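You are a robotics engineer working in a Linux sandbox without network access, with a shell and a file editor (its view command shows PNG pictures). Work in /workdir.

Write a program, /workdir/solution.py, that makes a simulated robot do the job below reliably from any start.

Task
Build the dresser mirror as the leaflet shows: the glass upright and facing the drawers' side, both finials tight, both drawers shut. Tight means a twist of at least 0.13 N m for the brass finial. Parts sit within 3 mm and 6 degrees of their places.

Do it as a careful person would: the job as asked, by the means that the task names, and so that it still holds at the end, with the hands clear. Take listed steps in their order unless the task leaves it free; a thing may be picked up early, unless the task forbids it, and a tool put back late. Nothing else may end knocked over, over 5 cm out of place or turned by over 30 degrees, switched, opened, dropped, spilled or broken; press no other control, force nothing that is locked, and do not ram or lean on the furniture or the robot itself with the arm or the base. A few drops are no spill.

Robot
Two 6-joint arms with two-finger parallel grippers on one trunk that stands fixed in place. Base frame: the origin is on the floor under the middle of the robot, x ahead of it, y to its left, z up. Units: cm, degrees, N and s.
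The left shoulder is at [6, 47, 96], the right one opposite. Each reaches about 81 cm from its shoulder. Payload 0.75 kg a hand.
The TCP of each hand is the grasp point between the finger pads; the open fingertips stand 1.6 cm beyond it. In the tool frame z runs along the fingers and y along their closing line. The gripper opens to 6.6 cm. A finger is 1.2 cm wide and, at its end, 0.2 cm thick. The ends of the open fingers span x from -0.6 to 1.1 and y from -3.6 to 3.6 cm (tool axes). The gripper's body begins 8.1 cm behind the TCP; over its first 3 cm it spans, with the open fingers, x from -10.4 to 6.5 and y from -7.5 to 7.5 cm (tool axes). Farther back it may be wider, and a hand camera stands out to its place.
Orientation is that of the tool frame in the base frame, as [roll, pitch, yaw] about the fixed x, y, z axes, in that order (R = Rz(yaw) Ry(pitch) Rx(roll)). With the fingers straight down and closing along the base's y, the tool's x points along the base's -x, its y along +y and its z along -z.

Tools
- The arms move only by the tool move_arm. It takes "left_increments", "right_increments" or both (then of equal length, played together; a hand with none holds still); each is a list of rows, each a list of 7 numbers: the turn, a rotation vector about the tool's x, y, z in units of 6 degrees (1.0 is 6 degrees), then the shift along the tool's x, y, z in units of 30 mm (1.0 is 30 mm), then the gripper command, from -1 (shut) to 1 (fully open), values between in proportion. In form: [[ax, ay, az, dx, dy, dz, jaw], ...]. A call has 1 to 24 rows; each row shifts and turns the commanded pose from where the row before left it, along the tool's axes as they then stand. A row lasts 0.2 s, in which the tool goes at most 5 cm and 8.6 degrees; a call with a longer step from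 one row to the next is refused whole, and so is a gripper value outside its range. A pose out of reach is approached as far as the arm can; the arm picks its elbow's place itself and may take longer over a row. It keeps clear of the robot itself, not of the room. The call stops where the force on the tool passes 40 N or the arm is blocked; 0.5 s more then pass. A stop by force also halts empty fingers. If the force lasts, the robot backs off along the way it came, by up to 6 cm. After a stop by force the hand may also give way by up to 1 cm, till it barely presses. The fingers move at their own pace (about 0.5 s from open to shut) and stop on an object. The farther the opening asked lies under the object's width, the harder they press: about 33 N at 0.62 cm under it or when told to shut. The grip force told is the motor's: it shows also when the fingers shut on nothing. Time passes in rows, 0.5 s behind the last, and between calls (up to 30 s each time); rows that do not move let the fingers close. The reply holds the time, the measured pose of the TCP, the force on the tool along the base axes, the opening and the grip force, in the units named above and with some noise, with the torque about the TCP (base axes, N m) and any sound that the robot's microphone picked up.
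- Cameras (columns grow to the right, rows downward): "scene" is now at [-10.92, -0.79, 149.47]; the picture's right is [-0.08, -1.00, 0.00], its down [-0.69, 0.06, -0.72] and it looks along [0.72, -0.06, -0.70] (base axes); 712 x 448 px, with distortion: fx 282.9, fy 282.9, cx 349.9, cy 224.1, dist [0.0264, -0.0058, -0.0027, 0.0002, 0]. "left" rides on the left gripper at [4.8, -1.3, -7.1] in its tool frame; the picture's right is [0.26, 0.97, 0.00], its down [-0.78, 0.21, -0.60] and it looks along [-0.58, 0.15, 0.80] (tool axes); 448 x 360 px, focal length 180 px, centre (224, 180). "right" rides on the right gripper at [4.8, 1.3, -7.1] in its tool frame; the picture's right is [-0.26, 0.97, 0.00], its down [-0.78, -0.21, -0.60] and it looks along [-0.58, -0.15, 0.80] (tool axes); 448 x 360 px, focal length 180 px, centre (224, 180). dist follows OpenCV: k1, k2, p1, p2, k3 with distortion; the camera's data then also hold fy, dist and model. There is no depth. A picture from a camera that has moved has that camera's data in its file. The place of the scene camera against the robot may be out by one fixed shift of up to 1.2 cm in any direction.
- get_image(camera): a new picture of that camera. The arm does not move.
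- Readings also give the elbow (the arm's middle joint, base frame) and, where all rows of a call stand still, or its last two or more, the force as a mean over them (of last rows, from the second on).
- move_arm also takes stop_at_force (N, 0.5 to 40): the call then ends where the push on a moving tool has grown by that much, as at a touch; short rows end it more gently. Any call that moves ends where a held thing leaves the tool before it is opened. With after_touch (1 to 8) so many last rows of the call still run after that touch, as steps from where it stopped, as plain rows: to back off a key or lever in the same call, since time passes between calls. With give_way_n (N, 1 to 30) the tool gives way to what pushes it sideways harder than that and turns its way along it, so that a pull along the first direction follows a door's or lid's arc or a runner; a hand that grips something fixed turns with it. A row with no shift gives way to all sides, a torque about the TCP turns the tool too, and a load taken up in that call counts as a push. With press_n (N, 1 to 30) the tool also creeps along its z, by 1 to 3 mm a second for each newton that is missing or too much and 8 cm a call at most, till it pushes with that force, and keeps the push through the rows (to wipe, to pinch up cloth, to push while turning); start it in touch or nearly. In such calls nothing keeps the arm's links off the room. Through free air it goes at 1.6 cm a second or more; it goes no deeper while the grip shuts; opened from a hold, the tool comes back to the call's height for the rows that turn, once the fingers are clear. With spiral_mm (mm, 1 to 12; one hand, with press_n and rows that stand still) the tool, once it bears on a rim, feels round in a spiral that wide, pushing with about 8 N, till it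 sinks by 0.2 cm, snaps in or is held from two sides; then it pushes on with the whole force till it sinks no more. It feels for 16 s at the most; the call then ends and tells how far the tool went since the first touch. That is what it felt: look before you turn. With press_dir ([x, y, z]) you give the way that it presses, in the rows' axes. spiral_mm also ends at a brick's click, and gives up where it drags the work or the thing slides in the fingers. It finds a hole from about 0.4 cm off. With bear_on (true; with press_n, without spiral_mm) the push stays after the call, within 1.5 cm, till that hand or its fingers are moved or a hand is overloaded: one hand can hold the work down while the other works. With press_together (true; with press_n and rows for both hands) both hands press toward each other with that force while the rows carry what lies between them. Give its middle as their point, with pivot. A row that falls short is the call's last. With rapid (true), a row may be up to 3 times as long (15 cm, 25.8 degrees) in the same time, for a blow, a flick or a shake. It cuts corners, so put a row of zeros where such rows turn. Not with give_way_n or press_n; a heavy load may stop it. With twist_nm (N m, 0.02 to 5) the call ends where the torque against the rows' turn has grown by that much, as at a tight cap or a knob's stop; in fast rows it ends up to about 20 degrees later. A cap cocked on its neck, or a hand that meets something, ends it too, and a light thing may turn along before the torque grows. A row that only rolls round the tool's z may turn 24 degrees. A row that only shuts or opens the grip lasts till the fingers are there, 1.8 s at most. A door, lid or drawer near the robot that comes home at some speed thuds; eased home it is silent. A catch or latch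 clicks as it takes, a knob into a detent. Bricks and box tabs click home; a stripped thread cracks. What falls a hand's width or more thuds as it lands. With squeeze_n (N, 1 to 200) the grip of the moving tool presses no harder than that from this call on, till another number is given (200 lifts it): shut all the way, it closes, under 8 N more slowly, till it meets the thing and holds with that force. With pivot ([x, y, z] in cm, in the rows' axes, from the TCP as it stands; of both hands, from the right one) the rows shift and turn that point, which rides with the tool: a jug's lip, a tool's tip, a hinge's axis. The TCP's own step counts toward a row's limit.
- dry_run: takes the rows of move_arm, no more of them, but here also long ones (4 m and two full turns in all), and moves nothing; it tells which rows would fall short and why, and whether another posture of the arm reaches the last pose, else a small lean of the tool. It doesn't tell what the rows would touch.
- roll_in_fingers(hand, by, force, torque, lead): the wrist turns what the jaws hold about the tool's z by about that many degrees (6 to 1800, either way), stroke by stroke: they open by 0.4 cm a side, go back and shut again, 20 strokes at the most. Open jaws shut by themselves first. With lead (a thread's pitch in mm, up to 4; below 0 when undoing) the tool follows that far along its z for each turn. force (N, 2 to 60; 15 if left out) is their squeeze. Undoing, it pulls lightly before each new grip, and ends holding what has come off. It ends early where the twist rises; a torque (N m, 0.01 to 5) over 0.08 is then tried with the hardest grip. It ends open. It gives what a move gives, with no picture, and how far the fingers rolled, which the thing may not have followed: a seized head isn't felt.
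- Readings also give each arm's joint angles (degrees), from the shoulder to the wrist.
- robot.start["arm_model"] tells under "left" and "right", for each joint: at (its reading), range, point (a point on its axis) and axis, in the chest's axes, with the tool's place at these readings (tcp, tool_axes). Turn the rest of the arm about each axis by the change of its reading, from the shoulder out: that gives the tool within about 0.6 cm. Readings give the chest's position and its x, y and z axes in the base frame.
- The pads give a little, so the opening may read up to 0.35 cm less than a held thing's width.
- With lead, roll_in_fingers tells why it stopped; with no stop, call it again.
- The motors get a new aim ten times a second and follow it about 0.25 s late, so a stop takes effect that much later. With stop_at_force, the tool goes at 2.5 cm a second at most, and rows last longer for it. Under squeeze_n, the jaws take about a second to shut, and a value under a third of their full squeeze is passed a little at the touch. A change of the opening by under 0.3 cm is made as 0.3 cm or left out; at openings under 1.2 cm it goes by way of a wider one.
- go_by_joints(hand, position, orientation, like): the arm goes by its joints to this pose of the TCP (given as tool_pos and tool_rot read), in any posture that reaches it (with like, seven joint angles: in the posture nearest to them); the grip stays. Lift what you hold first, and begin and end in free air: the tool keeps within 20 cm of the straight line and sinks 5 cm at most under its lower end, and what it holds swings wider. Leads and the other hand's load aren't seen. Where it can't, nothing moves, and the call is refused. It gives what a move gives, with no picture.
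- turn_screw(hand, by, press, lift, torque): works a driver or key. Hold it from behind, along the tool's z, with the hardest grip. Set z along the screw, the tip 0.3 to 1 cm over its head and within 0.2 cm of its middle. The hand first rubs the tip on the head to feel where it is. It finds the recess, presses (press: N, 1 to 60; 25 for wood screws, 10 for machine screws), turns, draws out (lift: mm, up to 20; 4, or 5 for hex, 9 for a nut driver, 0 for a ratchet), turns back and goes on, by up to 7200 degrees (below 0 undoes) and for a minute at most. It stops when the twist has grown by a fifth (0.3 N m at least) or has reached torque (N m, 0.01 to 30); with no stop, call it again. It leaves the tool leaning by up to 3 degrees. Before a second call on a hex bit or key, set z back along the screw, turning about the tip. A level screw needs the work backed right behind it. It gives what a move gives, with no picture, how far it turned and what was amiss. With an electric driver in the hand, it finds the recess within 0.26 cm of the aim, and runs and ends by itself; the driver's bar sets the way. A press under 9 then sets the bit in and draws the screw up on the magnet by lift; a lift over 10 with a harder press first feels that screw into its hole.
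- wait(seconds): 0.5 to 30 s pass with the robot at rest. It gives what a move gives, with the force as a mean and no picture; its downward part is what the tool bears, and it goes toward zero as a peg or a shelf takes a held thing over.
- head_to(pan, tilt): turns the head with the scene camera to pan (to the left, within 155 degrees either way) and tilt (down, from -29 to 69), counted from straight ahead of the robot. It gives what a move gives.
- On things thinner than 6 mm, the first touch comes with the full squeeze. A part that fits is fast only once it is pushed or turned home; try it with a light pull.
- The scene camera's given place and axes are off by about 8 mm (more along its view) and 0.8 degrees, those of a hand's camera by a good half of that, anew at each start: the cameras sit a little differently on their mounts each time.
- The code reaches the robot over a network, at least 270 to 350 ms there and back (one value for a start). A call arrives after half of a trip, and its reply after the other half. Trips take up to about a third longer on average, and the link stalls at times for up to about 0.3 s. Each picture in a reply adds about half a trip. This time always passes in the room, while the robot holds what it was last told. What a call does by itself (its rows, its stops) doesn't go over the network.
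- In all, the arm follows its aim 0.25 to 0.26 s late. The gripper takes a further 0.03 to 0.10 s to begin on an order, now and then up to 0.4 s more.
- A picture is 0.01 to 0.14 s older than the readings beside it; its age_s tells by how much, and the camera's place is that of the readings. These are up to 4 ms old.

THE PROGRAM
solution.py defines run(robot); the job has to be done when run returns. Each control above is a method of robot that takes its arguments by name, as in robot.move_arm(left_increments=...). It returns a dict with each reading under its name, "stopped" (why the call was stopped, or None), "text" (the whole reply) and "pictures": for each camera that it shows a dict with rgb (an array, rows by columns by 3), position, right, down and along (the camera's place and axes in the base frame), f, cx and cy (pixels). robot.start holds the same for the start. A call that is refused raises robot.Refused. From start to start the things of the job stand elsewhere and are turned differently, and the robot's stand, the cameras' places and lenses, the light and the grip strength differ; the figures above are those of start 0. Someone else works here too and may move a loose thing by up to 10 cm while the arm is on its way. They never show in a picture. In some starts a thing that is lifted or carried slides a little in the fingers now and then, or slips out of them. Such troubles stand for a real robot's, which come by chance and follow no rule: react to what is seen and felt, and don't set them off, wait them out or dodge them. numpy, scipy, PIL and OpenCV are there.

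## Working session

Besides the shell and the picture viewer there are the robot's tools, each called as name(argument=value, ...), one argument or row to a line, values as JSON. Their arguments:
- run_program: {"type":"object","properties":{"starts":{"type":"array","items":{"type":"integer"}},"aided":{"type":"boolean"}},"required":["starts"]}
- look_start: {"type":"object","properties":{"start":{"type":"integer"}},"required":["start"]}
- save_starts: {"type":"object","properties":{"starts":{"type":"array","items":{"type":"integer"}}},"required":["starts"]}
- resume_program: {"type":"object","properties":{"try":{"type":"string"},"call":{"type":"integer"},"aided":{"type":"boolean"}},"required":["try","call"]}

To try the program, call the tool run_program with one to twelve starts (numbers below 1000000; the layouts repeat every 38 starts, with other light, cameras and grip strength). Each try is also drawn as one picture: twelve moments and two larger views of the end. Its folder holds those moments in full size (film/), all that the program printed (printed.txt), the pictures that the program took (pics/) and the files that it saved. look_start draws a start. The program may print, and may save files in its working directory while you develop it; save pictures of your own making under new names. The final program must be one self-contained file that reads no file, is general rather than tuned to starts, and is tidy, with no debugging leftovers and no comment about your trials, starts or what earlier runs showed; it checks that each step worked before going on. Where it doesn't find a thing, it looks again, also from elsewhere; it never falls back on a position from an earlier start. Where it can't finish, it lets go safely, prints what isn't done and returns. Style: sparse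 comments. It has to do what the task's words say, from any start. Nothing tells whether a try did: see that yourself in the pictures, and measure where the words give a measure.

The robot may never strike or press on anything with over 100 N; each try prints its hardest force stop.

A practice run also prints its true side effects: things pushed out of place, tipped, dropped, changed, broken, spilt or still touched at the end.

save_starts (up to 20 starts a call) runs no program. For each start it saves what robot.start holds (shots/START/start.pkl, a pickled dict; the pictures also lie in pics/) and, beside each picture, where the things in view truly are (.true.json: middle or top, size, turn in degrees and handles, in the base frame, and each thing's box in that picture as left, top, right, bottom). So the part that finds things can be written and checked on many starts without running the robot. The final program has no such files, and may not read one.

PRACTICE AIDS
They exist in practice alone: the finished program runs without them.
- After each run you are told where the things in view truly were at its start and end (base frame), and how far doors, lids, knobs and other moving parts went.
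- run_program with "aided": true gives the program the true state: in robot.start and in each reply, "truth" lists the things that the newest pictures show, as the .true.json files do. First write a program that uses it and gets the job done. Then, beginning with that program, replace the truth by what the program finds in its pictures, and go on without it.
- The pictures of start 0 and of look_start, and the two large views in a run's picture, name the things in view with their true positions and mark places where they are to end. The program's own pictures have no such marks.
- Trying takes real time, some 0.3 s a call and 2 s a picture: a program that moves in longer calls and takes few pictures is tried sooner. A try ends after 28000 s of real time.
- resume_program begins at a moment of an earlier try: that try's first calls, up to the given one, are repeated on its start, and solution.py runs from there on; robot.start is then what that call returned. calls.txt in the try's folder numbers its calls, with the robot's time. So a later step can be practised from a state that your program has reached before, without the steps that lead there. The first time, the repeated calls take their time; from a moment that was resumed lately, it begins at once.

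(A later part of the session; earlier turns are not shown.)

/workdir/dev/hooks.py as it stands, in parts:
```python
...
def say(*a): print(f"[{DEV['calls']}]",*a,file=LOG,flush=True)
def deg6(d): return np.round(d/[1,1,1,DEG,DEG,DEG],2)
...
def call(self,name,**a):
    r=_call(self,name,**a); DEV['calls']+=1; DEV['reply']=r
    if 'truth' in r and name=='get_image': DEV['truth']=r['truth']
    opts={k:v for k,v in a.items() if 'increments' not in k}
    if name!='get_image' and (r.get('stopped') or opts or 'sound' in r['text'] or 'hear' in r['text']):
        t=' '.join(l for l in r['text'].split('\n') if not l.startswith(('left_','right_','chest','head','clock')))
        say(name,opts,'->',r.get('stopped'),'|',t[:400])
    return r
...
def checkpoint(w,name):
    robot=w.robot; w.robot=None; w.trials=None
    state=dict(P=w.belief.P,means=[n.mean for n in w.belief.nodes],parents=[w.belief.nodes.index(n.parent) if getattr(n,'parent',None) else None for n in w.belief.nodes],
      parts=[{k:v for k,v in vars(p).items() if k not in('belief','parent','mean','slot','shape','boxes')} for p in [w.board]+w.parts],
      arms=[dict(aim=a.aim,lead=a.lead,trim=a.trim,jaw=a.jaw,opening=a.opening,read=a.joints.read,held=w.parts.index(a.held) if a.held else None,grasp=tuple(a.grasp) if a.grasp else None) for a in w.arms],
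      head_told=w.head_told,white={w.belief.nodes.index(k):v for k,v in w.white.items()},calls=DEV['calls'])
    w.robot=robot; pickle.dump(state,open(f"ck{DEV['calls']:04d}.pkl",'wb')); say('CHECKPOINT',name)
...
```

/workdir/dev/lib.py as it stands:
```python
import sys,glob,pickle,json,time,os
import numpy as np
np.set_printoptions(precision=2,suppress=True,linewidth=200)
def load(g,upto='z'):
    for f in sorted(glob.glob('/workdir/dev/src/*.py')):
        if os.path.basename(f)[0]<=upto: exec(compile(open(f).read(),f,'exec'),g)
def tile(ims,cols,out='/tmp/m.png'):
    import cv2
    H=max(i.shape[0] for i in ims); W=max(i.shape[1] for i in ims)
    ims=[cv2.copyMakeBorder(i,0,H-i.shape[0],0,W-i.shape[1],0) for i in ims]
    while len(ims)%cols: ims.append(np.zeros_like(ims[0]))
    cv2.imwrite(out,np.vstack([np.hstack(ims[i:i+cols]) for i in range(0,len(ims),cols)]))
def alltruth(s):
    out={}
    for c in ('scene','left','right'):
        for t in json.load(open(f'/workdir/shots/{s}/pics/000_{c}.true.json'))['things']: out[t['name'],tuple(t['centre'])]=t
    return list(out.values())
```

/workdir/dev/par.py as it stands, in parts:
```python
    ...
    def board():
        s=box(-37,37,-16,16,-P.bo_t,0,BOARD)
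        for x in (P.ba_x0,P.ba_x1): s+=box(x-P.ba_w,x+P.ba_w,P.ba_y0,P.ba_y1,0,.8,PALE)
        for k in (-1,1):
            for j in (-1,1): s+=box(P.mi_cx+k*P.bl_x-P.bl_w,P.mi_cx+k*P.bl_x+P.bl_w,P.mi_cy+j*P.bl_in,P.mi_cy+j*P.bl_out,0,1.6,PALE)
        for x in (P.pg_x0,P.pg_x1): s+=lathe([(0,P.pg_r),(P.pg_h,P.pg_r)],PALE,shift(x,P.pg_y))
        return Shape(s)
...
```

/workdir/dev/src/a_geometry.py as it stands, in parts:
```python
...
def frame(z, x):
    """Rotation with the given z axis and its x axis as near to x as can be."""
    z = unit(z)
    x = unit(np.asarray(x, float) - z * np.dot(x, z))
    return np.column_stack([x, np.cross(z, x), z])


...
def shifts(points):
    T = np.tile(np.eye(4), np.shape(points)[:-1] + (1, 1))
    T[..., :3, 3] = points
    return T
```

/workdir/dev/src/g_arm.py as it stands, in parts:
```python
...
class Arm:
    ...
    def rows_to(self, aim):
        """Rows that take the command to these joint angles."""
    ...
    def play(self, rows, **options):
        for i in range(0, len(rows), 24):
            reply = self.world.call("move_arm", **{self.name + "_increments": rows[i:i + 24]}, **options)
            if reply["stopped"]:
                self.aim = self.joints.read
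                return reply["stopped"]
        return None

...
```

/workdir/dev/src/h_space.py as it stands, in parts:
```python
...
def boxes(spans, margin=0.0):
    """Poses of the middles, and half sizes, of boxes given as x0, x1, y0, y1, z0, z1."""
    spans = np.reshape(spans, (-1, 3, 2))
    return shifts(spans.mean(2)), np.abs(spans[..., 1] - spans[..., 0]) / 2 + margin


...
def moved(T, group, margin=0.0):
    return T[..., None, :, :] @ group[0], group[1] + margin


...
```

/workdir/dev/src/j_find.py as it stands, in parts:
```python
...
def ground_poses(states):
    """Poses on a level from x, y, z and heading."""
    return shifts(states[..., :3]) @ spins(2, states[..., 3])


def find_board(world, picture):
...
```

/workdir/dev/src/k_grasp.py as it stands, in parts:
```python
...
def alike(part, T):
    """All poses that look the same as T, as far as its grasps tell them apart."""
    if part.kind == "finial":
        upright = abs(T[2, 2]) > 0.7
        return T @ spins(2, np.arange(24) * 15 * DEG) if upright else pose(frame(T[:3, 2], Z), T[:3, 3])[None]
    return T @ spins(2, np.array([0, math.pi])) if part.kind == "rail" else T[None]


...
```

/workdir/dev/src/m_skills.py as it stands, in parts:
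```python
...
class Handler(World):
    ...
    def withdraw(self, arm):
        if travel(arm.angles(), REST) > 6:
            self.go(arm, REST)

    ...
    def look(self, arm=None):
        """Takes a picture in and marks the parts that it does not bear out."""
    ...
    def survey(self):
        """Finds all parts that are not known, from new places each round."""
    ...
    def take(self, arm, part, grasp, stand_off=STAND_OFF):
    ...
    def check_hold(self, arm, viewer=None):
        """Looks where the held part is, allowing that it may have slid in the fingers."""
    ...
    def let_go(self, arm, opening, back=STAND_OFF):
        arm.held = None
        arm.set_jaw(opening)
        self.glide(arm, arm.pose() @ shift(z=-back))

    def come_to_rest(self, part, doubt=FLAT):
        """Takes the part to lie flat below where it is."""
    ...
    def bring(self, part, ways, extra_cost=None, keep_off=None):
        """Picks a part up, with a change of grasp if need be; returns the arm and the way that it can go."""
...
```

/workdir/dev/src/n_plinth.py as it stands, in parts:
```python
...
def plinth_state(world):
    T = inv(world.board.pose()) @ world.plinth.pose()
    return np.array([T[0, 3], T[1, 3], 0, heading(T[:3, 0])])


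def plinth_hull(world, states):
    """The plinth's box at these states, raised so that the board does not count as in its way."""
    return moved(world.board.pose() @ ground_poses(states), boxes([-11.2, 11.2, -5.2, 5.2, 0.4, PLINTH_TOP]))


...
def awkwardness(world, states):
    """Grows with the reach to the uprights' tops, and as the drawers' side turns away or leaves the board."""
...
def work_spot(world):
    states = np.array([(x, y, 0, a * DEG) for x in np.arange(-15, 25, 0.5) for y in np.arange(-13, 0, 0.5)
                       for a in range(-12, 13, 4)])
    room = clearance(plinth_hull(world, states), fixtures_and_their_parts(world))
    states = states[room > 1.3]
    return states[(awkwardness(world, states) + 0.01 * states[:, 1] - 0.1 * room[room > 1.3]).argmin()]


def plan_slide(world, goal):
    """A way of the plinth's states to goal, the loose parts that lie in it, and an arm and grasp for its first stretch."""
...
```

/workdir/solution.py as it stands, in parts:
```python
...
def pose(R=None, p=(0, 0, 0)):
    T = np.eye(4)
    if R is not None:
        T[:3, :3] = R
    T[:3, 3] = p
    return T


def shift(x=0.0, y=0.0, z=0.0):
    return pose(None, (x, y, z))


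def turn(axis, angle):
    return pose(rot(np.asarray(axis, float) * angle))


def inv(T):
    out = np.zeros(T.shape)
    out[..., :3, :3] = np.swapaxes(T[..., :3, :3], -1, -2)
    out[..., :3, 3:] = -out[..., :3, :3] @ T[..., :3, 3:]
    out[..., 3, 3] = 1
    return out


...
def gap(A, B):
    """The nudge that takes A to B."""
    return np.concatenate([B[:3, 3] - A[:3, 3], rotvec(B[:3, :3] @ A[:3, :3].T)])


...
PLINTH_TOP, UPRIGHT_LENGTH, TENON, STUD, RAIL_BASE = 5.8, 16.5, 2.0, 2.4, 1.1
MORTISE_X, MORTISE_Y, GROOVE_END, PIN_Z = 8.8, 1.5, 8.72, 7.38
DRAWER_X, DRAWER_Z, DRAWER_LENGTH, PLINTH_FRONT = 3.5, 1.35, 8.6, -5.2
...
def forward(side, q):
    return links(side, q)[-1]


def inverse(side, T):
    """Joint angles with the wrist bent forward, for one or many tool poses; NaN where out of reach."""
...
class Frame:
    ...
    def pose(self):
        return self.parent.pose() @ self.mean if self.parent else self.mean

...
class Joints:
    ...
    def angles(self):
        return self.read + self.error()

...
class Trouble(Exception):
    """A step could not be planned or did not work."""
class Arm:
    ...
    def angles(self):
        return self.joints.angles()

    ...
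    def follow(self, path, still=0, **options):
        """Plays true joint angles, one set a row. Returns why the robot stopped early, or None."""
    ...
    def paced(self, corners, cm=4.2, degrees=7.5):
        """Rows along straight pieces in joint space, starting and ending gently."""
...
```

```bash
cd /workdir/dev; cat > src/p_build.py <<'E'
# ---------------------------------------------------------------- the job

SEATS = {
    "upright": [shift(s * MORTISE_X, MORTISE_Y, PLINTH_TOP) @ turn(Z, (s > 0) * math.pi) for s in (1, -1)],
    "mirror": [shift(0, MORTISE_Y, PLINTH_TOP + GROOVE_END + 0.26 - PIN_Z)],
    "rail": [shift(0, MORTISE_Y, PLINTH_TOP + UPRIGHT_LENGTH)],
    "finial": [shift(s * MORTISE_X, MORTISE_Y, PLINTH_TOP + UPRIGHT_LENGTH + RAIL_BASE) for s in (1, -1)],
    "drawer": [shift(s * DRAWER_X, PLINTH_FRONT, DRAWER_Z) for s in (1, -1)],
}
# Offsets from the seat, from where a part is lined up to where it is let go.
APPROACHES = {"upright": [(0, 0, 5), (0, 0, 0)], "mirror": [(0, 0, 9.8), (0, 0, 5), (0, 0, 0)],
              "rail": [(0, 0, 4.2), (0, 0, 0)], "finial": [(0, 0, 3.5), (0, 0, 0.5)],
              "drawer": [(0, -10.5, 1.5), (0, -6.5, 0), (0, -3.4, 0)]}


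def ways_to(part, plinth, seats):
    return np.array([plinth @ shifts(APPROACHES[part.kind]) @ T for seat in seats for T in alike(part, seat)])


class Builder(Handler):
    def place_plinth(self):
        plinth = self.plinth
        for _ in range(8):
            goal = work_spot(self)
            if awkwardness(self, plinth_state(self)) < awkwardness(self, goal) + 0.8:
                return
            way, hit, stretches = plan_slide(self, goal)
            say('slide', plinth_state(self), goal, [p.kind for p in hit], [(a.name, g, len(p)) for a, g, p in stretches])
            final = self.board.pose() @ ground_poses(goal)
            poses, halves = plinth_hull(self, way)
            keep_off = [(poses[:, 0], np.tile(halves + 1, (len(way), 1))), moved(final, boxes([-15, 15, -25, 8, 0, 5]))]
            for part in hit:
                self.bring(part, ways_to(part, final, SEATS[part.kind]), keep_off=keep_off)
                checkpoint(self, 'parked')
            if not hit:
                self.slide(*stretches[0])
                checkpoint(self, 'slid')
        raise Trouble("the plinth does not come within reach")

    def slide(self, arm, g, poses):
        plinth = self.plinth
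        self.take(arm, plinth, nth(GRASPS["plinth"], g), 3.0)
        say('held', arm.opening, arm.squeeze, arm.force)
        self.look(arm)
        path = inverse(arm.side, shift(z=0.1) @ poses @ inv(poses[0]) @ arm.pose())
        for piece in np.array_split(path, 3):
            stopped = arm.follow(arm.paced(np.vstack([arm.angles(), piece]), 1.0, 4.0), still=1)
            say('slid', stopped, arm.opening, arm.squeeze, arm.force, deg6(gap(arm.pose(), forward(arm.side, piece[-1]))))
            self.check_hold(arm)
            say('in hand', deg6(gap(arm.pose() @ inv(arm.grasp.tool), plinth.pose())))
        self.come_to_rest(plinth)
        self.let_go(arm, arm.grasp.opening, 3.0)
        self.look(arm)
        self.look()


E
cat > ex6.py <<'E'
def run(robot):
    w=Builder(robot)
    try:
        w.find_board(); w.survey(); checkpoint(w,'surveyed')
        arm=w.arms[0]
        for k in range(14):
            d=[0,0,0,0,.02,.02,.02,.1,.1,.1,.3,.3,.3,0][k]; T0=forward(1,arm.joints.read)
            w.call('move_arm',left_increments=[[0,0,0,0,0,-d/3,1]]+[[0,0,0,0,0,0,1]]*2); arm.aim=inverse(1,forward(1,arm.aim)@shift(z=-d))
            say('noise',d,deg6(gap(np.eye(4),inv(T0)@forward(1,arm.joints.read))))
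        w.place_plinth()
    except Exception:
        say(traceback.format_exc()); print(traceback.format_exc()[-300:])
    say('cpu',time.process_time()-DEV['t0'])
E
cat > mk.sh <<'E'
#!/bin/sh
cd /workdir/dev; cat src/*.py hooks.py "$@" > ../solution.py; python3 -m py_compile ../solution.py && echo built; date
E
chmod +x mk.sh; ./mk.sh ex6.py
```

```text
built
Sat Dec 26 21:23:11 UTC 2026
```

run_program(
  starts=[1,0,13,26],
  aided=true,
)

```text
start 1: the program ran to its end; ended at 88 s after 47 calls; force stops 0; side effects: none; picture: runs/009_start1/film.png
truly, at the start (base frame, cm): mirror plinth middle [52.0, 0.0, 77.8], turned -90.0 degrees; mirror upright middle [36.5, 24.5, 76.8], turned -56.0 degrees; trinket drawer middle [53.8, 20.7, 76.7], turned 23.0 degrees; mirror upright middle [42.5, 24.5, 76.8], turned -56.0 degrees; trinket drawer middle [37.1, -10.8, 76.7], turned -154.0 degrees; framed mirror middle [58.5, -25.0, 82.0], turned -90.0 degrees; crest rail middle [46.6, -33.6, 76.7], turned -79.0 degrees; brass finial middle [34.4, -25.9, 76.1], turned -110.0 degrees; brass finial middle [35.9, -31.4, 76.1], turned 179.0 degrees; mirror project board middle [47.0, 0.0, 75.2], turned -90.0 degrees
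truly, at the end (base frame, cm): mirror plinth middle [52.0, 0.0, 77.8], turned -90.0 degrees; mirror upright middle [36.5, 24.5, 76.8], turned -56.0 degrees; trinket drawer middle [53.8, 20.7, 76.7], turned 23.0 degrees; mirror upright middle [42.5, 24.5, 76.8], turned -56.0 degrees; trinket drawer middle [36.9, -11.4, 78.0], turned -64.0 degrees; framed mirror middle [58.5, -25.0, 82.0], turned -90.0 degrees; crest rail middle [46.6, -33.6, 76.7], turned -79.0 degrees; brass finial middle [34.6, -26.0, 76.1], turned -32.0 degrees; brass finial middle [35.8, -31.2, 76.1], turned 91.0 degrees; mirror project board middle [47.0, 0.0, 75.2], turned -90.0 degrees
^^^^^
  File "solution.py", line 1579, in bring
    self.take(arm, part, nth(GRASPS[part.kind], g))
    ~~~~~~~~~^^^^^^^^^^^^^^^^^^^^^^^^^^^^^^^^^^^^^^
  File "solution.py", line 1522, in take
    raise Trouble(f"the fingers missed the {part.kind}")
<run_path>.Trouble: the fingers missed the drawer

start 0: the program ran to its end; ended at 46 s after 25 calls; force stops 0; side effects: none; picture: runs/009_start0/film.png
truly, at the start (base frame, cm): mirror plinth middle [55.0, 8.6, 77.8], turned 160.0 degrees; mirror upright middle [42.4, 29.5, 76.8], turned -64.0 degrees; trinket drawer middle [60.7, 24.9, 76.7], turned -80.0 degrees; mirror upright middle [48.4, 29.5, 76.8], turned -64.0 degrees; trinket drawer middle [48.7, -16.1, 76.7], turned 92.0 degrees; framed mirror middle [64.7, -19.8, 82.0], turned -90.0 degrees; crest rail middle [59.3, -26.6, 76.7], turned 91.0 degrees; brass finial middle [39.4, 9.2, 76.1], turned 47.0 degrees; brass finial middle [46.8, -8.9, 76.1], turned -115.0 degrees; mirror project board middle [53.1, 5.1, 75.2], turned -90.0 degrees
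truly, at the end (base frame, cm): mirror plinth middle [55.0, 8.6, 77.8], turned 160.0 degrees; mirror upright middle [42.4, 29.5, 76.8], turned -64.0 degrees; trinket drawer middle [60.7, 24.9, 76.7], turned -80.0 degrees; mirror upright middle [48.4, 29.5, 76.8], turned -64.0 degrees; trinket drawer middle [48.7, -16.1, 76.7], turned 92.0 degrees; framed mirror middle [64.7, -19.8, 82.0], turned -90.0 degrees; crest rail middle [59.3, -26.6, 76.7], turned 91.0 degrees; brass finial middle [39.4, 9.2, 76.1], turned 47.0 degrees; brass finial middle [46.8, -8.9, 76.1], turned -115.0 degrees; mirror project board middle [53.1, 5.1, 75.2], turned -90.0 degrees; mirror leaflet middle [88.0, 28.8, 87.3], turned -75.0 degrees
ee_spots
    rests = {"mirror": rests[1:], "rail": rests[:1], "finial": rests[1:], "drawer": rests[[0, 0, 2, 3]]}.get(part.kind, rests)
                                                                                    ~~~~~^^^^^^^^^^^^^^
IndexError: index 2 is out of bounds for axis 0 with size 2

start 13: the program ran to its end; ended at 55 s after 26 calls; force stops 0; side effects: none; picture: runs/009_start13/film.png
truly, at the start (base frame, cm): mirror plinth middle [57.0, -5.0, 77.8], turned -90.0 degrees; mirror upright middle [41.5, 19.5, 76.8], turned -55.0 degrees; trinket drawer middle [63.7, 21.6, 76.7], turned 117.0 degrees; mirror upright middle [47.5, 19.5, 76.8], turned -55.0 degrees; trinket drawer middle [41.2, -20.6, 76.7], turned -108.0 degrees; framed mirror middle [63.5, -30.0, 82.0], turned -90.0 degrees; crest rail middle [54.5, -30.0, 76.7], turned -90.0 degrees; brass finial middle [40.4, -33.5, 76.1], turned -106.0 degrees; brass finial middle [36.9, -38.5, 76.1], turned -147.0 degrees; mirror project board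 middle [52.0, -5.0, 75.2], turned -90.0 degrees
truly, at the end (base frame, cm): mirror plinth middle [57.0, -5.0, 77.8], turned -90.0 degrees; mirror upright middle [41.5, 19.5, 76.8], turned -55.0 degrees; trinket drawer middle [63.7, 21.6, 76.7], turned 117.0 degrees; mirror upright middle [47.5, 19.5, 76.8], turned -55.0 degrees; trinket drawer middle [41.2, -20.6, 76.7], turned -108.0 degrees; framed mirror middle [63.5, -30.0, 82.0], turned -90.0 degrees; crest rail middle [54.5, -30.0, 76.7], turned -90.0 degrees; brass finial middle [40.4, -33.5, 76.1], turned -106.0 degrees; brass finial middle [36.9, -38.5, 76.1], turned -147.0 degrees; mirror project board middle [52.0, -5.0, 75.2], turned -90.0 degrees

    stopped = arm.follow(arm.paced(route(arm, q, self.obstacles(arm))), still=1)
                                   ~~~~~^^^^^^^^^^^^^^^^^^^^^^^^^^^^^
  File "solution.py", line 938, in route
    raise Trouble(f"the {arm.name} arm has no free way")
<run_path>.Trouble: the right arm has no free way

start 26: the program ran to its end; ended at 79 s after 38 calls; force stops 0; side effects: mr drawer1 is still touched; picture: runs/009_start26/film.png
truly, at the start (base frame, cm): mirror plinth middle [56.5, 14.8, 77.8], turned 88.0 degrees; mirror upright middle [42.0, 31.5, 76.8], turned -53.0 degrees; trinket drawer middle [63.9, 30.9, 76.7], turned -90.0 degrees; mirror upright middle [48.0, 31.4, 76.8], turned -53.0 degrees; trinket drawer middle [39.6, -13.7, 76.7], turned 87.0 degrees; framed mirror middle [63.6, -18.1, 82.0], turned -90.0 degrees; crest rail middle [54.6, -18.1, 76.7], turned -90.0 degrees; brass finial middle [43.1, -4.6, 76.1], turned -128.0 degrees; brass finial middle [36.7, -2.4, 76.1], turned -59.0 degrees; mirror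 project board middle [52.3, 6.9, 75.2], turned -90.0 degrees
truly, at the end (base frame, cm): mirror plinth middle [56.5, 14.8, 77.8], turned 88.0 degrees; mirror upright middle [42.0, 31.5, 76.8], turned -46.0 degrees; trinket drawer middle [63.9, 30.9, 76.7], turned -90.0 degrees; mirror upright middle [48.0, 31.4, 76.8], turned -46.0 degrees; trinket drawer middle [39.4, -14.1, 80.5], turned 87.0 degrees; framed mirror middle [63.6, -18.1, 82.0], turned -90.0 degrees; crest rail middle [54.6, -18.1, 76.7], turned -90.0 degrees; brass finial middle [43.2, -4.8, 76.1], turned -51.0 degrees; brass finial middle [36.9, -2.4, 76.1], turned 12.0 degrees; mirror project board middle [52.3, 6.9, 75.2], turned -90.0 degrees

    stopped = arm.follow(arm.paced(route(arm, q, self.obstacles(arm))), still=1)
                                   ~~~~~^^^^^^^^^^^^^^^^^^^^^^^^^^^^^
  File "solution.py", line 938, in route
    raise Trouble(f"the {arm.name} arm has no free way")
<run_path>.Trouble: the right arm has no free way
```

```bash
cd /workdir; cat runs/009_start1/log.txt | cut -c1-260; grep -v -e noise -e find runs/009_start26/log.txt | cut -c1-230 | head -24;  wc -l solution.py
```

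```text
[5] head_to {'pan': 0, 'tilt': 46} -> None | 
[9] look head boa:0.85/492 
[10] look left boa:0.86/374 
[11] look right boa:0.78/283 
[11] find plinth True [(245, 0.86), (201, 0.79), (-1, 0.37)] [51.89 -0.59 77.73]  pli err[-0.1 -0.6 -0.1] t0 1.6s
[11] find mirror True [(286, 0.97)] [ 58.09 -25.62  81.82]  mir err[-0.4 -0.6 -0.2] t0 0.4s
[11] find upright True [(192, 0.95), (135, 0.97)] [36.35 23.97 76.65]  upr err[-0.2 -0.5 -0.2] t90 0.3s
[11] find upright True [(134, 0.97), (0, 0.94)] [42.36 23.93 76.65]  upr err[-0.1 -0.6 -0.2] t90 0.3s
[11] find rail True [(197, 0.97), (116, 0.62), (-57, 0.25)] [ 46.15 -34.09  76.52]  rai err[-0.5 -0.5 -0.2] t0 0.7s
[11] find drawer True [(222, 0.88), (173, 0.9), (126, 0.57)] [ 36.68 -11.35  76.53]  dra err[-0.4 -0.6 -0.2] t0 1.2s
[11] find drawer True [(174, 0.91), (63, 0.51), (43, 0.45)] [53.65 20.06 76.55]  dra err[-0.1 -0.6 -0.1] t0 0.8s
[11] find finial True [(13, 0.91), (12, 0.87), (-2, 0.69)] [ 34.05 -26.49  75.93]  fin err[-0.3 -0.6 -0.2] t90 0.7s
[11] find finial True [(14, 0.86), (-1, 0.55), (-2, 0.69)] [ 35.43 -31.9   75.92]  fin err[-0.5 -0.5 -0.2] t90 0.7s
[11] CHECKPOINT surveyed
[12] noise 0 [ 0.1  -0.09 -0.01  0.17  0.12  0.07]
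[13] noise 0 [-0.   -0.01  0.   -0.    0.    0.  ]
[14] noise 0 [ 0.01  0.    0.01 -0.   -0.    0.  ]
[15] noise 0 [ 0.01 -0.01  0.01  0.    0.   -0.  ]
[16] noise 0.02 [0. 0. 0. 0. 0. 0.]
[17] noise 0.02 [ 0.   -0.    0.    0.   -0.1   0.02]
[18] noise 0.02 [-0.   -0.01  0.    0.    0.   -0.  ]
[19] noise 0.1 [ 0.01 -0.   -0.01 -0.   -0.    0.  ]
[20] noise 0.1 [-0.02  0.05 -0.01 -0.2   0.   -0.  ]
[21] noise 0.1 [-0.04  0.08  0.01 -0.3  -0.2   0.04]
[22] noise 0.3 [-0.03  0.05 -0.03 -0.17 -0.12 -0.07]
[23] noise 0.3 [-0.15  0.05 -0.08 -0.37 -0.12 -0.07]
[24] noise 0.3 [-0.08  0.09 -0.03 -0.23 -0.23 -0.15]
[25] noise 0 [ 0.03 -0.04 -0.07 -0.03  0.02  0.09]
[25] slide [ 0.11  5.11  0.   -0.  ] [  0. -10.   0.   0.] ['drawer'] [('right', np.int64(32), 17)]
[25] plan drawer right 0 cost 4.7 take 0.3 spot
[28] look right pli:0.45/89 boa:0.97/196 mir:0.83/101 rai:0.97/137 dra:0.71/262 fin:0.96/63 fin:0.86/80  pli err[-0.1 -0.6 -0. ] t0
[30] look right boa:0.96/186 pli:0.77/47 mir:0.81/79 rai:0.95/134 dra:0.73/271 fin:0.74/62 fin:0.82/78  pli err[-0.  -0.5  0. ] t0
[47] Traceback (most recent call last):
  File "solution.py", line 1809, in run
    w.place_plinth()
    ~~~~~~~~~~~~~~^^
  File "solution.py", line 1703, in place_plinth
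    self.bring(part, ways_to(part, final, SEATS[part.kind]), keep_off=keep_off)
    ~~~~~~~~~~^^^^^^^^^^^^^^^^^^^^^^^^^^^^^^^^^^^^^^^^^^^^^^^^^^^^^^^^^^^^^^^^^
  File "solution.py", line 1579, in bring
    self.take(arm, part, nth(GRASPS[part.kind], g))
    ~~~~~~~~~^^^^^^^^^^^^^^^^^^^^^^^^^^^^^^^^^^^^^^
  File "solution.py", line 1522, in take
    raise Trouble(f"the fingers missed the {part.kind}")
<run_path>.Trouble: the fingers missed the drawer

[47] cpu 9.582196065
[5] head_to {'pan': 0, 'tilt': 46} -> None | 
[9] look head boa:0.80/603 
[10] look left boa:0.79/364 
[11] look right boa:0.77/426 
[11] CHECKPOINT surveyed
[25] slide [-7.89  4.23  0.    3.12] [  7.  -11.5   0.    0. ] ['drawer', 'finial', 'finial'] [('left', np.int64(22), 45)]
[25] plan drawer right 0 cost 4.6 take 0.3 spot
[29] look right boa:0.99/116 dra:0.88/261 fin:0.84/121  pli err[-0.  -0.3 -0. ] t0
[31] look right boa:0.95/40 dra:0.84/278 fin:0.79/140  pli err[-0.  -0.3 -0. ] t0
[38] look right boa:0.98/95 dra:0.62/260 fin:0.65/132  dra err[-0.3 -0.2 -0.1] t0 pli err[-0.  -0.3 -0. ] t0
[38] look right boa:0.97/96 dra:0.76/259 fin:0.67/133  dra err[-0.3  0.1 -0. ] t0 pli err[-0.  -0.3 -0. ] t0
[38] Traceback (most recent call last):
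  File "solution.py", line 1809, in run
    w.place_plinth()
    ~~~~~~~~~~~~~~^^
  File "solution.py", line 1703, in place_plinth
    self.bring(part, ways_to(part, final, SEATS[part.kind]), keep_off=keep_off)
    ~~~~~~~~~~^^^^^^^^^^^^^^^^^^^^^^^^^^^^^^^^^^^^^^^^^^^^^^^^^^^^^^^^^^^^^^^^^
  File "solution.py", line 1583, in bring
    self.lay_down(arm, target)
    ~~~~~~~~~~~~~^^^^^^^^^^^^^
  File "solution.py", line 1564, in lay_down
    self.go_to_pose(arm, shift(z=LIFT) @ T @ inv(part.mean))
    ~~~~~~~~~~~~~~~^^^^^^^^^^^^^^^^^^^^^^^^^^^^^^^^^^^^^^^^^
1812 solution.py
```

```bash
cd /workdir/dev; cat > sheet.py <<'E'
import sys,glob,cv2
from lib import *
# sheet.py run_dir cols scale [first [last]] | list
d=sys.argv[1]; cols=int(sys.argv[2]); sc=float(sys.argv[3]); fs=sorted(glob.glob(f'/workdir/runs/{d}/o*.jpg'))
num=lambda f:int(f[-8:-4])
a=sys.argv[4:]
if len(a)==1 and ',' in a[0]: fs=[f for f in fs if str(num(f)) in a[0].split(',')]
elif a: fs=[f for f in fs if num(f)>=int(a[0]) and (len(a)<2 or num(f)<=int(a[1]))]
ims=[]
for f in fs[:24]:
    im=cv2.imread(f)
    if im.shape[1]>1000:
        lab=im[:28,:200].copy(); im=cv2.resize(im[230:710,380:977],(896,720)); im[:28,:200]=lab
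    ims.append(cv2.resize(im,None,fx=sc,fy=sc,interpolation=cv2.INTER_AREA))
tile(ims,cols); print([num(f) for f in fs])
E
python3 sheet.py 009_start1 3 .55
```

```text
[9, 10, 11, 28, 30]
```

View /tmp/m.png

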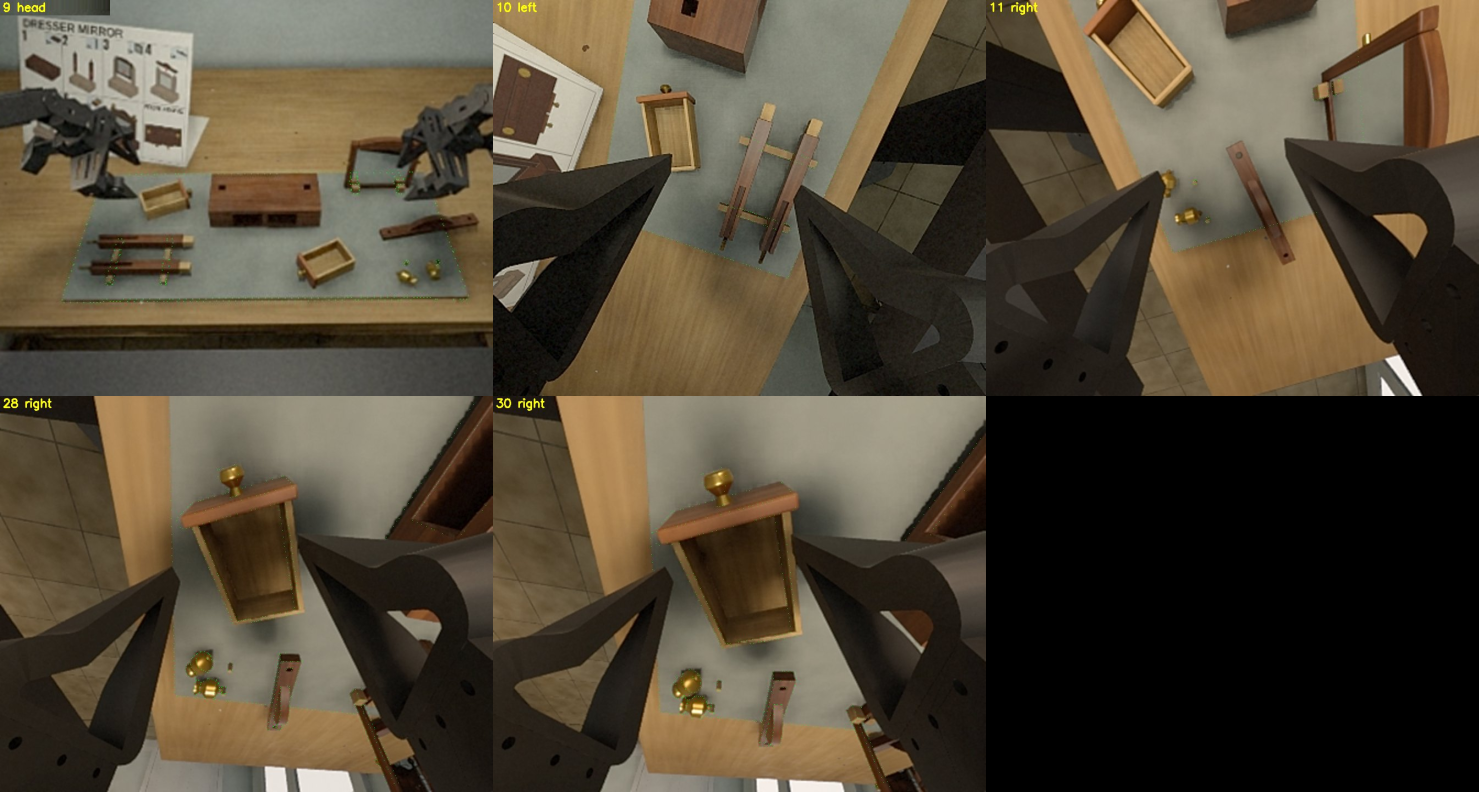

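```bash
cd /workdir; ls runs/009_start1/film runs/009_start1/pics | head -40; python3 - <<'E'
import cv2,numpy as np,glob
a=cv2.imread('/workdir/runs/009_start1/o0030.jpg'); b=cv2.imread('/workdir/runs/009_start26/o0038.jpg')
cv2.imwrite('/tmp/m.png',np.hstack([a,b]))
E
tail -3 runs/009_start26/log.txt
```

```text
runs/009_start1/film:
00_0s.png
01_8s.png
02_18s.png
03_19s.png
04_35s.png
05_40s.png
06_52s.png
07_58s.png
08_69s.png
09_74s.png
10_88s.png
11_88s.png

runs/009_start1/pics:
000_left.json
000_left.png
000_right.json
000_right.png
000_scene.json
000_scene.png
001_left.json
001_left.png
003_right.json
003_right.png
007_scene.json
007_scene.png
011_scene.json
011_scene.png
012_left.json
012_left.png
013_right.json
013_right.png
035_right.json
035_right.png
038_right.json
038_right.png
<run_path>.Trouble: the right arm has no free way

[38] cpu 10.277249339
```

View /tmp/m.png

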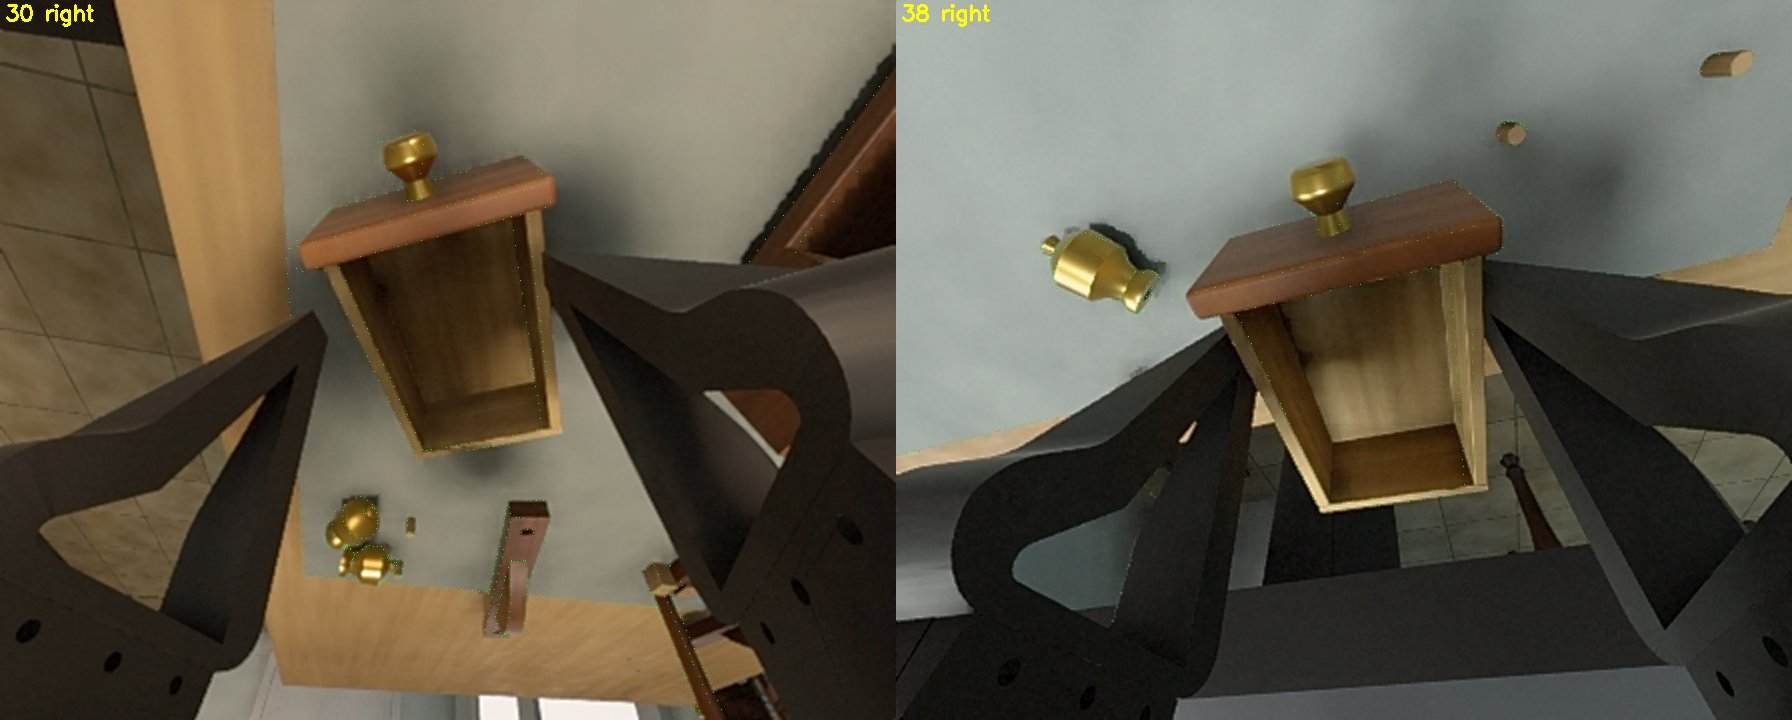

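View /workdir/runs/009_start1/film.png

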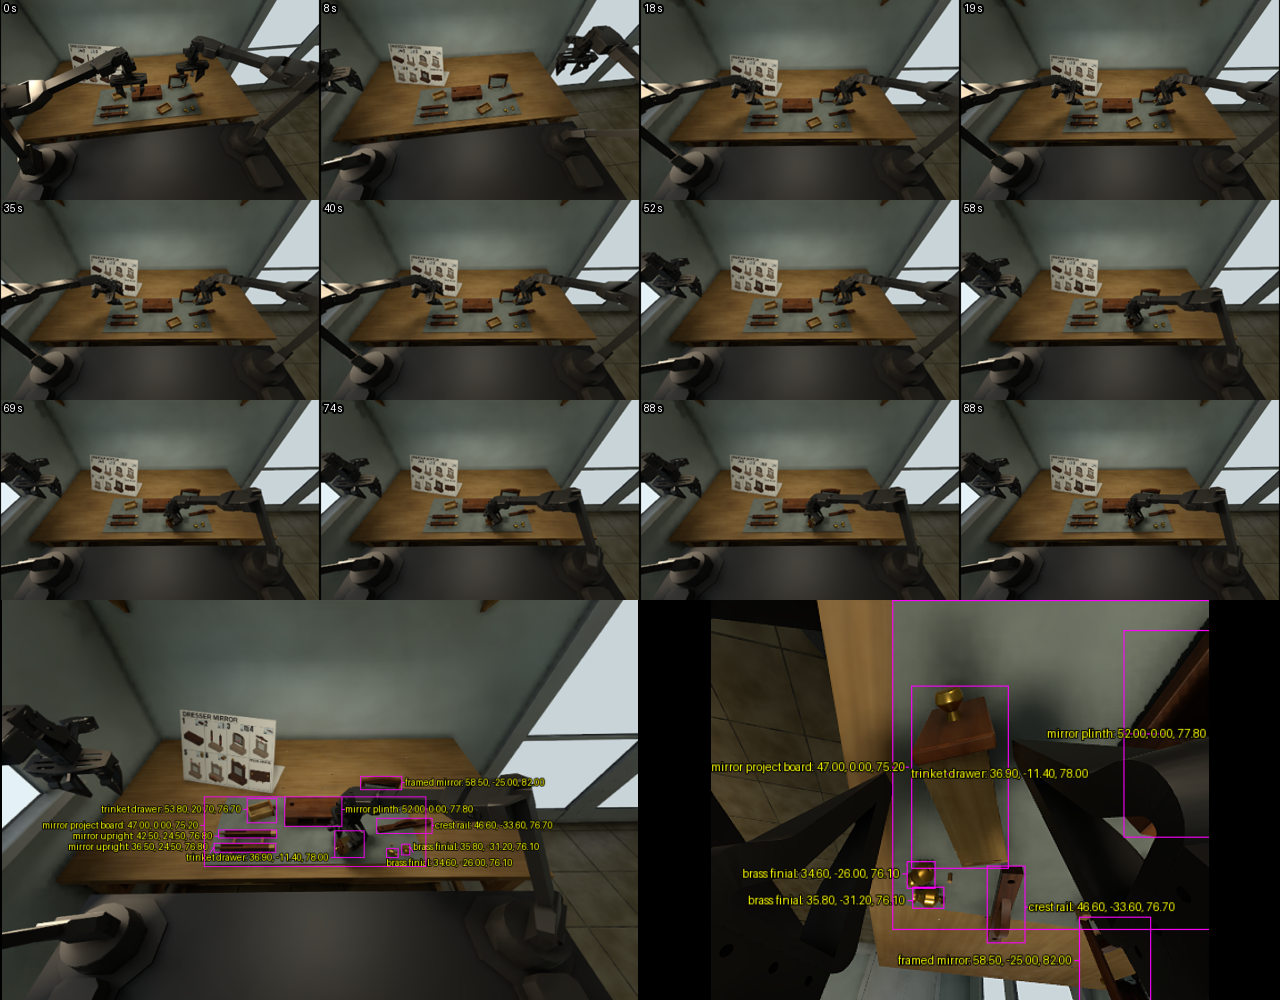

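```bash
cd /workdir/dev; cat > ex7.py <<'E'
def run(robot):
    w=Builder(robot); rng=np.random.default_rng(1); log=[]
    for arm in w.arms: w.withdraw(arm)
    for arm in w.arms:
        q0=inverse(arm.side,pose(frame([.3,-.4*arm.side,-1],[1,0,0]),[42,10*arm.side,103]))
        for step,n,still in ((.04,1,1),(.1,1,1),(.25,1,1),(.5,1,1),(.5,5,1),(.25,1,5),(1,1,1),(.1,4,1),(.25,1,0)):
            sg=rng.choice([-1,1],6); d=np.radians(sg*step)
            arm.follow(arm.paced([arm.angles(),q0-np.radians(sg*5)]))
            arm.follow(np.linspace(arm.angles(),q0-np.radians(sg*2.5),6)[1:],still=2)
            rec=[(arm.aim,arm.joints.read)]
            for k in range(9):
                rows=[]; a=arm.aim
                for i in range(n): rows+=arm.rows_to(a+d*(i+1)/n)
                arm.play(rows+arm.rows_to(arm.aim)*still); rec.append((arm.aim,arm.joints.read))
            arm.play(arm.rows_to(arm.aim)); rec.append((arm.aim,arm.joints.read))
            log.append((arm.side,step,n,still,sg,np.array(rec)))
        w.withdraw(arm)
    pickle.dump(log,open('log.pkl','wb'))
E
./mk.sh ex7.py
```

```text
built
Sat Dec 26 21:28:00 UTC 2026
```

run_program(
  starts=[2,5],
  aided=true,
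)

```text
start 2: the program ran to its end; ended at 359 s after 224 calls; force stops 0; side effects: none; picture: runs/010_start2/film.png
truly, at the start (base frame, cm): mirror plinth middle [52.0, 5.0, 77.8], turned -90.0 degrees; mirror upright middle [36.5, 29.4, 76.8], turned -57.0 degrees; trinket drawer middle [58.9, 27.2, 76.7], turned -121.0 degrees; mirror upright middle [42.5, 29.4, 76.8], turned -57.0 degrees; trinket drawer middle [34.3, -2.2, 76.7], turned 60.0 degrees; framed mirror middle [58.5, -20.0, 82.0], turned -90.0 degrees; crest rail middle [47.9, -18.6, 76.7], turned 89.0 degrees; brass finial middle [31.9, -18.8, 76.1], turned 33.0 degrees; brass finial middle [32.4, -13.3, 76.1], turned -37.0 degrees; mirror project board middle [47.0, 5.0, 75.2], turned -90.0 degrees
truly, at the end (base frame, cm): mirror plinth middle [52.0, 5.0, 77.8], turned -90.0 degrees; mirror upright middle [36.5, 29.4, 76.8], turned -57.0 degrees; trinket drawer middle [58.9, 27.2, 76.7], turned -121.0 degrees; mirror upright middle [42.5, 29.4, 76.8], turned -57.0 degrees; trinket drawer middle [34.3, -2.2, 76.7], turned 60.0 degrees; framed mirror middle [58.5, -20.0, 82.0], turned -90.0 degrees; crest rail middle [47.9, -18.6, 76.7], turned 89.0 degrees; brass finial middle [31.9, -18.8, 76.1], turned 33.0 degrees; brass finial middle [32.4, -13.3, 76.1], turned -37.0 degrees

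start 5: the program ran to its end; ended at 351 s after 224 calls; force stops 0; side effects: none; picture: runs/010_start5/film.png
truly, at the start (base frame, cm): mirror plinth middle [57.0, 10.0, 77.8], turned -90.0 degrees; mirror upright middle [41.5, 34.4, 76.8], turned -54.0 degrees; trinket drawer middle [62.0, 32.5, 76.7], turned 31.0 degrees; mirror upright middle [47.5, 34.4, 76.8], turned -54.0 degrees; trinket drawer middle [40.1, -5.2, 76.7], turned 74.0 degrees; framed mirror middle [63.5, -15.0, 82.0], turned -90.0 degrees; crest rail middle [57.2, -16.8, 76.7], turned 106.0 degrees; brass finial middle [37.0, 11.7, 76.1], turned 9.0 degrees; brass finial middle [37.3, -15.5, 76.1], turned -28.0 degrees; mirror project board middle [52.0, 10.0, 75.2], turned -90.0 degrees
truly, at the end (base frame, cm): mirror plinth middle [57.0, 10.0, 77.8], turned -90.0 degrees; mirror upright middle [41.5, 34.4, 76.8], turned -54.0 degrees; trinket drawer middle [62.0, 32.5, 76.7], turned 31.0 degrees; mirror upright middle [47.5, 34.4, 76.8], turned -54.0 degrees; trinket drawer middle [40.1, -5.2, 76.7], turned 74.0 degrees; framed mirror middle [63.5, -15.0, 82.0], turned -90.0 degrees; crest rail middle [57.2, -16.8, 76.7], turned 106.0 degrees; brass finial middle [37.0, 11.7, 76.1], turned 9.0 degrees; brass finial middle [37.3, -15.5, 76.1], turned -28.0 degrees
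```

```bash
cd /workdir/dev; cat > /tmp/an10.py <<'E'
import sys; sys.path.insert(0,'/workdir/dev')
from lib import *
load(globals(),'h')
L=sum([pickle.load(open(f,'rb')) for f in glob.glob('/workdir/runs/010_*/log.pkl')],[])
keys=[l[1:4] for l in L[:9]]
for k in keys:
    E=[];C=[];last=[]
    for side,step,n,still,sg,rec in L:
        if (step,n,still)!=k: continue
        e=np.degrees(rec[:,1]-rec[:,0]); E.append(np.diff(e[:-1],axis=0)*sg); last.append((e[-1]-e[-2])*sg)
    E=np.vstack(E); print(k,'mean',E.mean(0),'sd',E.std(0),'after still',np.abs(last).mean(0))
for i in (0,1,2,4):
    side,step,n,still,sg,rec=L[i]; print(step,n,still); print((np.degrees(rec[:,1]-rec[:,0])*sg).T)
E
python3 /tmp/an10.py
```

```text
(0.04, 1, 1) mean [0.01 0.   0.03 0.01 0.01 0.01] sd [0.06 0.05 0.11 0.1  0.13 0.1 ] after still [0.01 0.03 0.05 0.03 0.03 0.03]
(0.1, 1, 1) mean [-0.01  0.01  0.02 -0.01  0.01  0.02] sd [0.09 0.1  0.13 0.17 0.18 0.15] after still [0.03 0.02 0.05 0.05 0.05 0.05]
(0.25, 1, 1) mean [-0.   -0.   -0.01 -0.01 -0.01 -0.  ] sd [0.1  0.11 0.18 0.19 0.22 0.25] after still [0.02 0.04 0.07 0.03 0.05 0.03]
(0.5, 1, 1) mean [ 0.    0.02  0.   -0.   -0.01  0.  ] sd [0.09 0.17 0.27 0.21 0.3  0.21] after still [0.01 0.05 0.07 0.02 0.02 0.04]
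(0.5, 5, 1) mean [-0.01  0.01  0.01  0.   -0.01  0.01] sd [0.12 0.12 0.19 0.19 0.17 0.2 ] after still [0.03 0.05 0.05 0.05 0.09 0.05]
(0.25, 1, 5) mean [-0.    0.04  0.02  0.01  0.03  0.  ] sd [0.14 0.19 0.26 0.29 0.3  0.28] after still [0.03 0.03 0.06 0.04 0.05 0.04]
(1, 1, 1) mean [-0.01  0.   -0.02 -0.02 -0.03 -0.01] sd [0.11 0.13 0.2  0.22 0.25 0.27] after still [0.03 0.02 0.05 0.06 0.02 0.07]
(0.1, 4, 1) mean [-0.   -0.   -0.01  0.02  0.02  0.01] sd [0.09 0.09 0.11 0.18 0.19 0.14] after still [0.01 0.04 0.04 0.03 0.06 0.03]
(0.25, 1, 0) mean [-0.01 -0.   -0.01 -0.    0.01  0.  ] sd [0.12 0.14 0.19 0.2  0.23 0.19] after still [0.04 0.02 0.09 0.07 0.09 0.09]
0.04 1 1
[[-0.13 -0.16 -0.03  0.02 -0.01 -0.04 -0.09 -0.13 -0.07 -0.09 -0.08]
 [ 0.43  0.37  0.4   0.44  0.42  0.37  0.3   0.32  0.38  0.34  0.33]
 [ 0.32  0.4   0.45  0.35  0.34  0.38  0.41  0.44  0.44  0.45  0.51]
 [-0.2  -0.23 -0.04  0.02 -0.01 -0.04 -0.16 -0.2   0.03  0.    0.01]
 [ 0.04  0.1   0.16 -0.01  0.    0.02 -0.05  0.04  0.    0.02  0.06]
 [-0.29 -0.32 -0.04  0.09  0.07  0.04 -0.04 -0.07  0.12  0.11  0.12]]
0.1 1 1
[[-0.16 -0.14 -0.18 -0.26 -0.22 -0.26  0.03 -0.09 -0.2  -0.28 -0.26]
 [ 0.52  0.59  0.61  0.54  0.47  0.57  0.42  0.33  0.61  0.54  0.57]
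 [-0.67 -0.6  -0.52 -0.56 -0.58 -0.54 -0.73 -0.8  -0.41 -0.42 -0.38]
 [ 0.07  0.1   0.11  0.02  0.15  0.1   0.48  0.21  0.13  0.04  0.06]
 [ 0.06  0.26  0.47  0.4   0.4   0.5   0.27  0.17  0.45  0.4   0.41]
 [-0.52 -0.23 -0.18 -0.31 -0.31 -0.13 -0.32 -0.34 -0.12 -0.24 -0.26]]
0.25 1 1
[[ 0.05  0.14 -0.1  -0.09 -0.03 -0.16 -0.15 -0.2  -0.08  0.03  0.  ]
 [ 0.53  0.61  0.67  0.65  0.57  0.59  0.61  0.53  0.46  0.47  0.55]
 [-0.41 -0.41 -0.4  -0.54 -0.67 -0.71 -0.57 -0.63 -0.92 -1.05 -0.92]
 [-0.3  -0.42  0.1   0.01 -0.1   0.09 -0.02  0.17 -0.17 -0.29 -0.19]
 [ 0.57  0.43  0.39  0.25  0.14  0.06  0.08  0.07 -0.24 -0.35 -0.23]
 [-0.31 -0.4  -0.15 -0.46 -0.52 -0.08 -0.29  0.18 -0.24 -0.45 -0.37]]
0.5 5 1
[[ 0.02 -0.29 -0.39 -0.39 -0.44 -0.27 -0.37 -0.38 -0.51 -0.26 -0.23]
 [-2.58 -2.55 -2.55 -2.56 -2.71 -2.72 -2.63 -2.55 -2.42 -2.4  -2.33]
 [-0.64 -0.65 -0.68 -0.58 -0.48 -0.31 -0.4  -0.48 -0.51 -0.73 -0.77]
 [-0.12 -0.13 -0.17  0.12 -0.02 -0.05  0.18  0.18  0.14 -0.19 -0.19]
 [-0.25 -0.29 -0.35 -0.52 -0.46 -0.59 -0.63 -0.58 -0.43 -0.34 -0.23]
 [ 0.04 -0.05 -0.06  0.04  0.11  0.09  0.13  0.29  0.53  0.12  0.13]]
```

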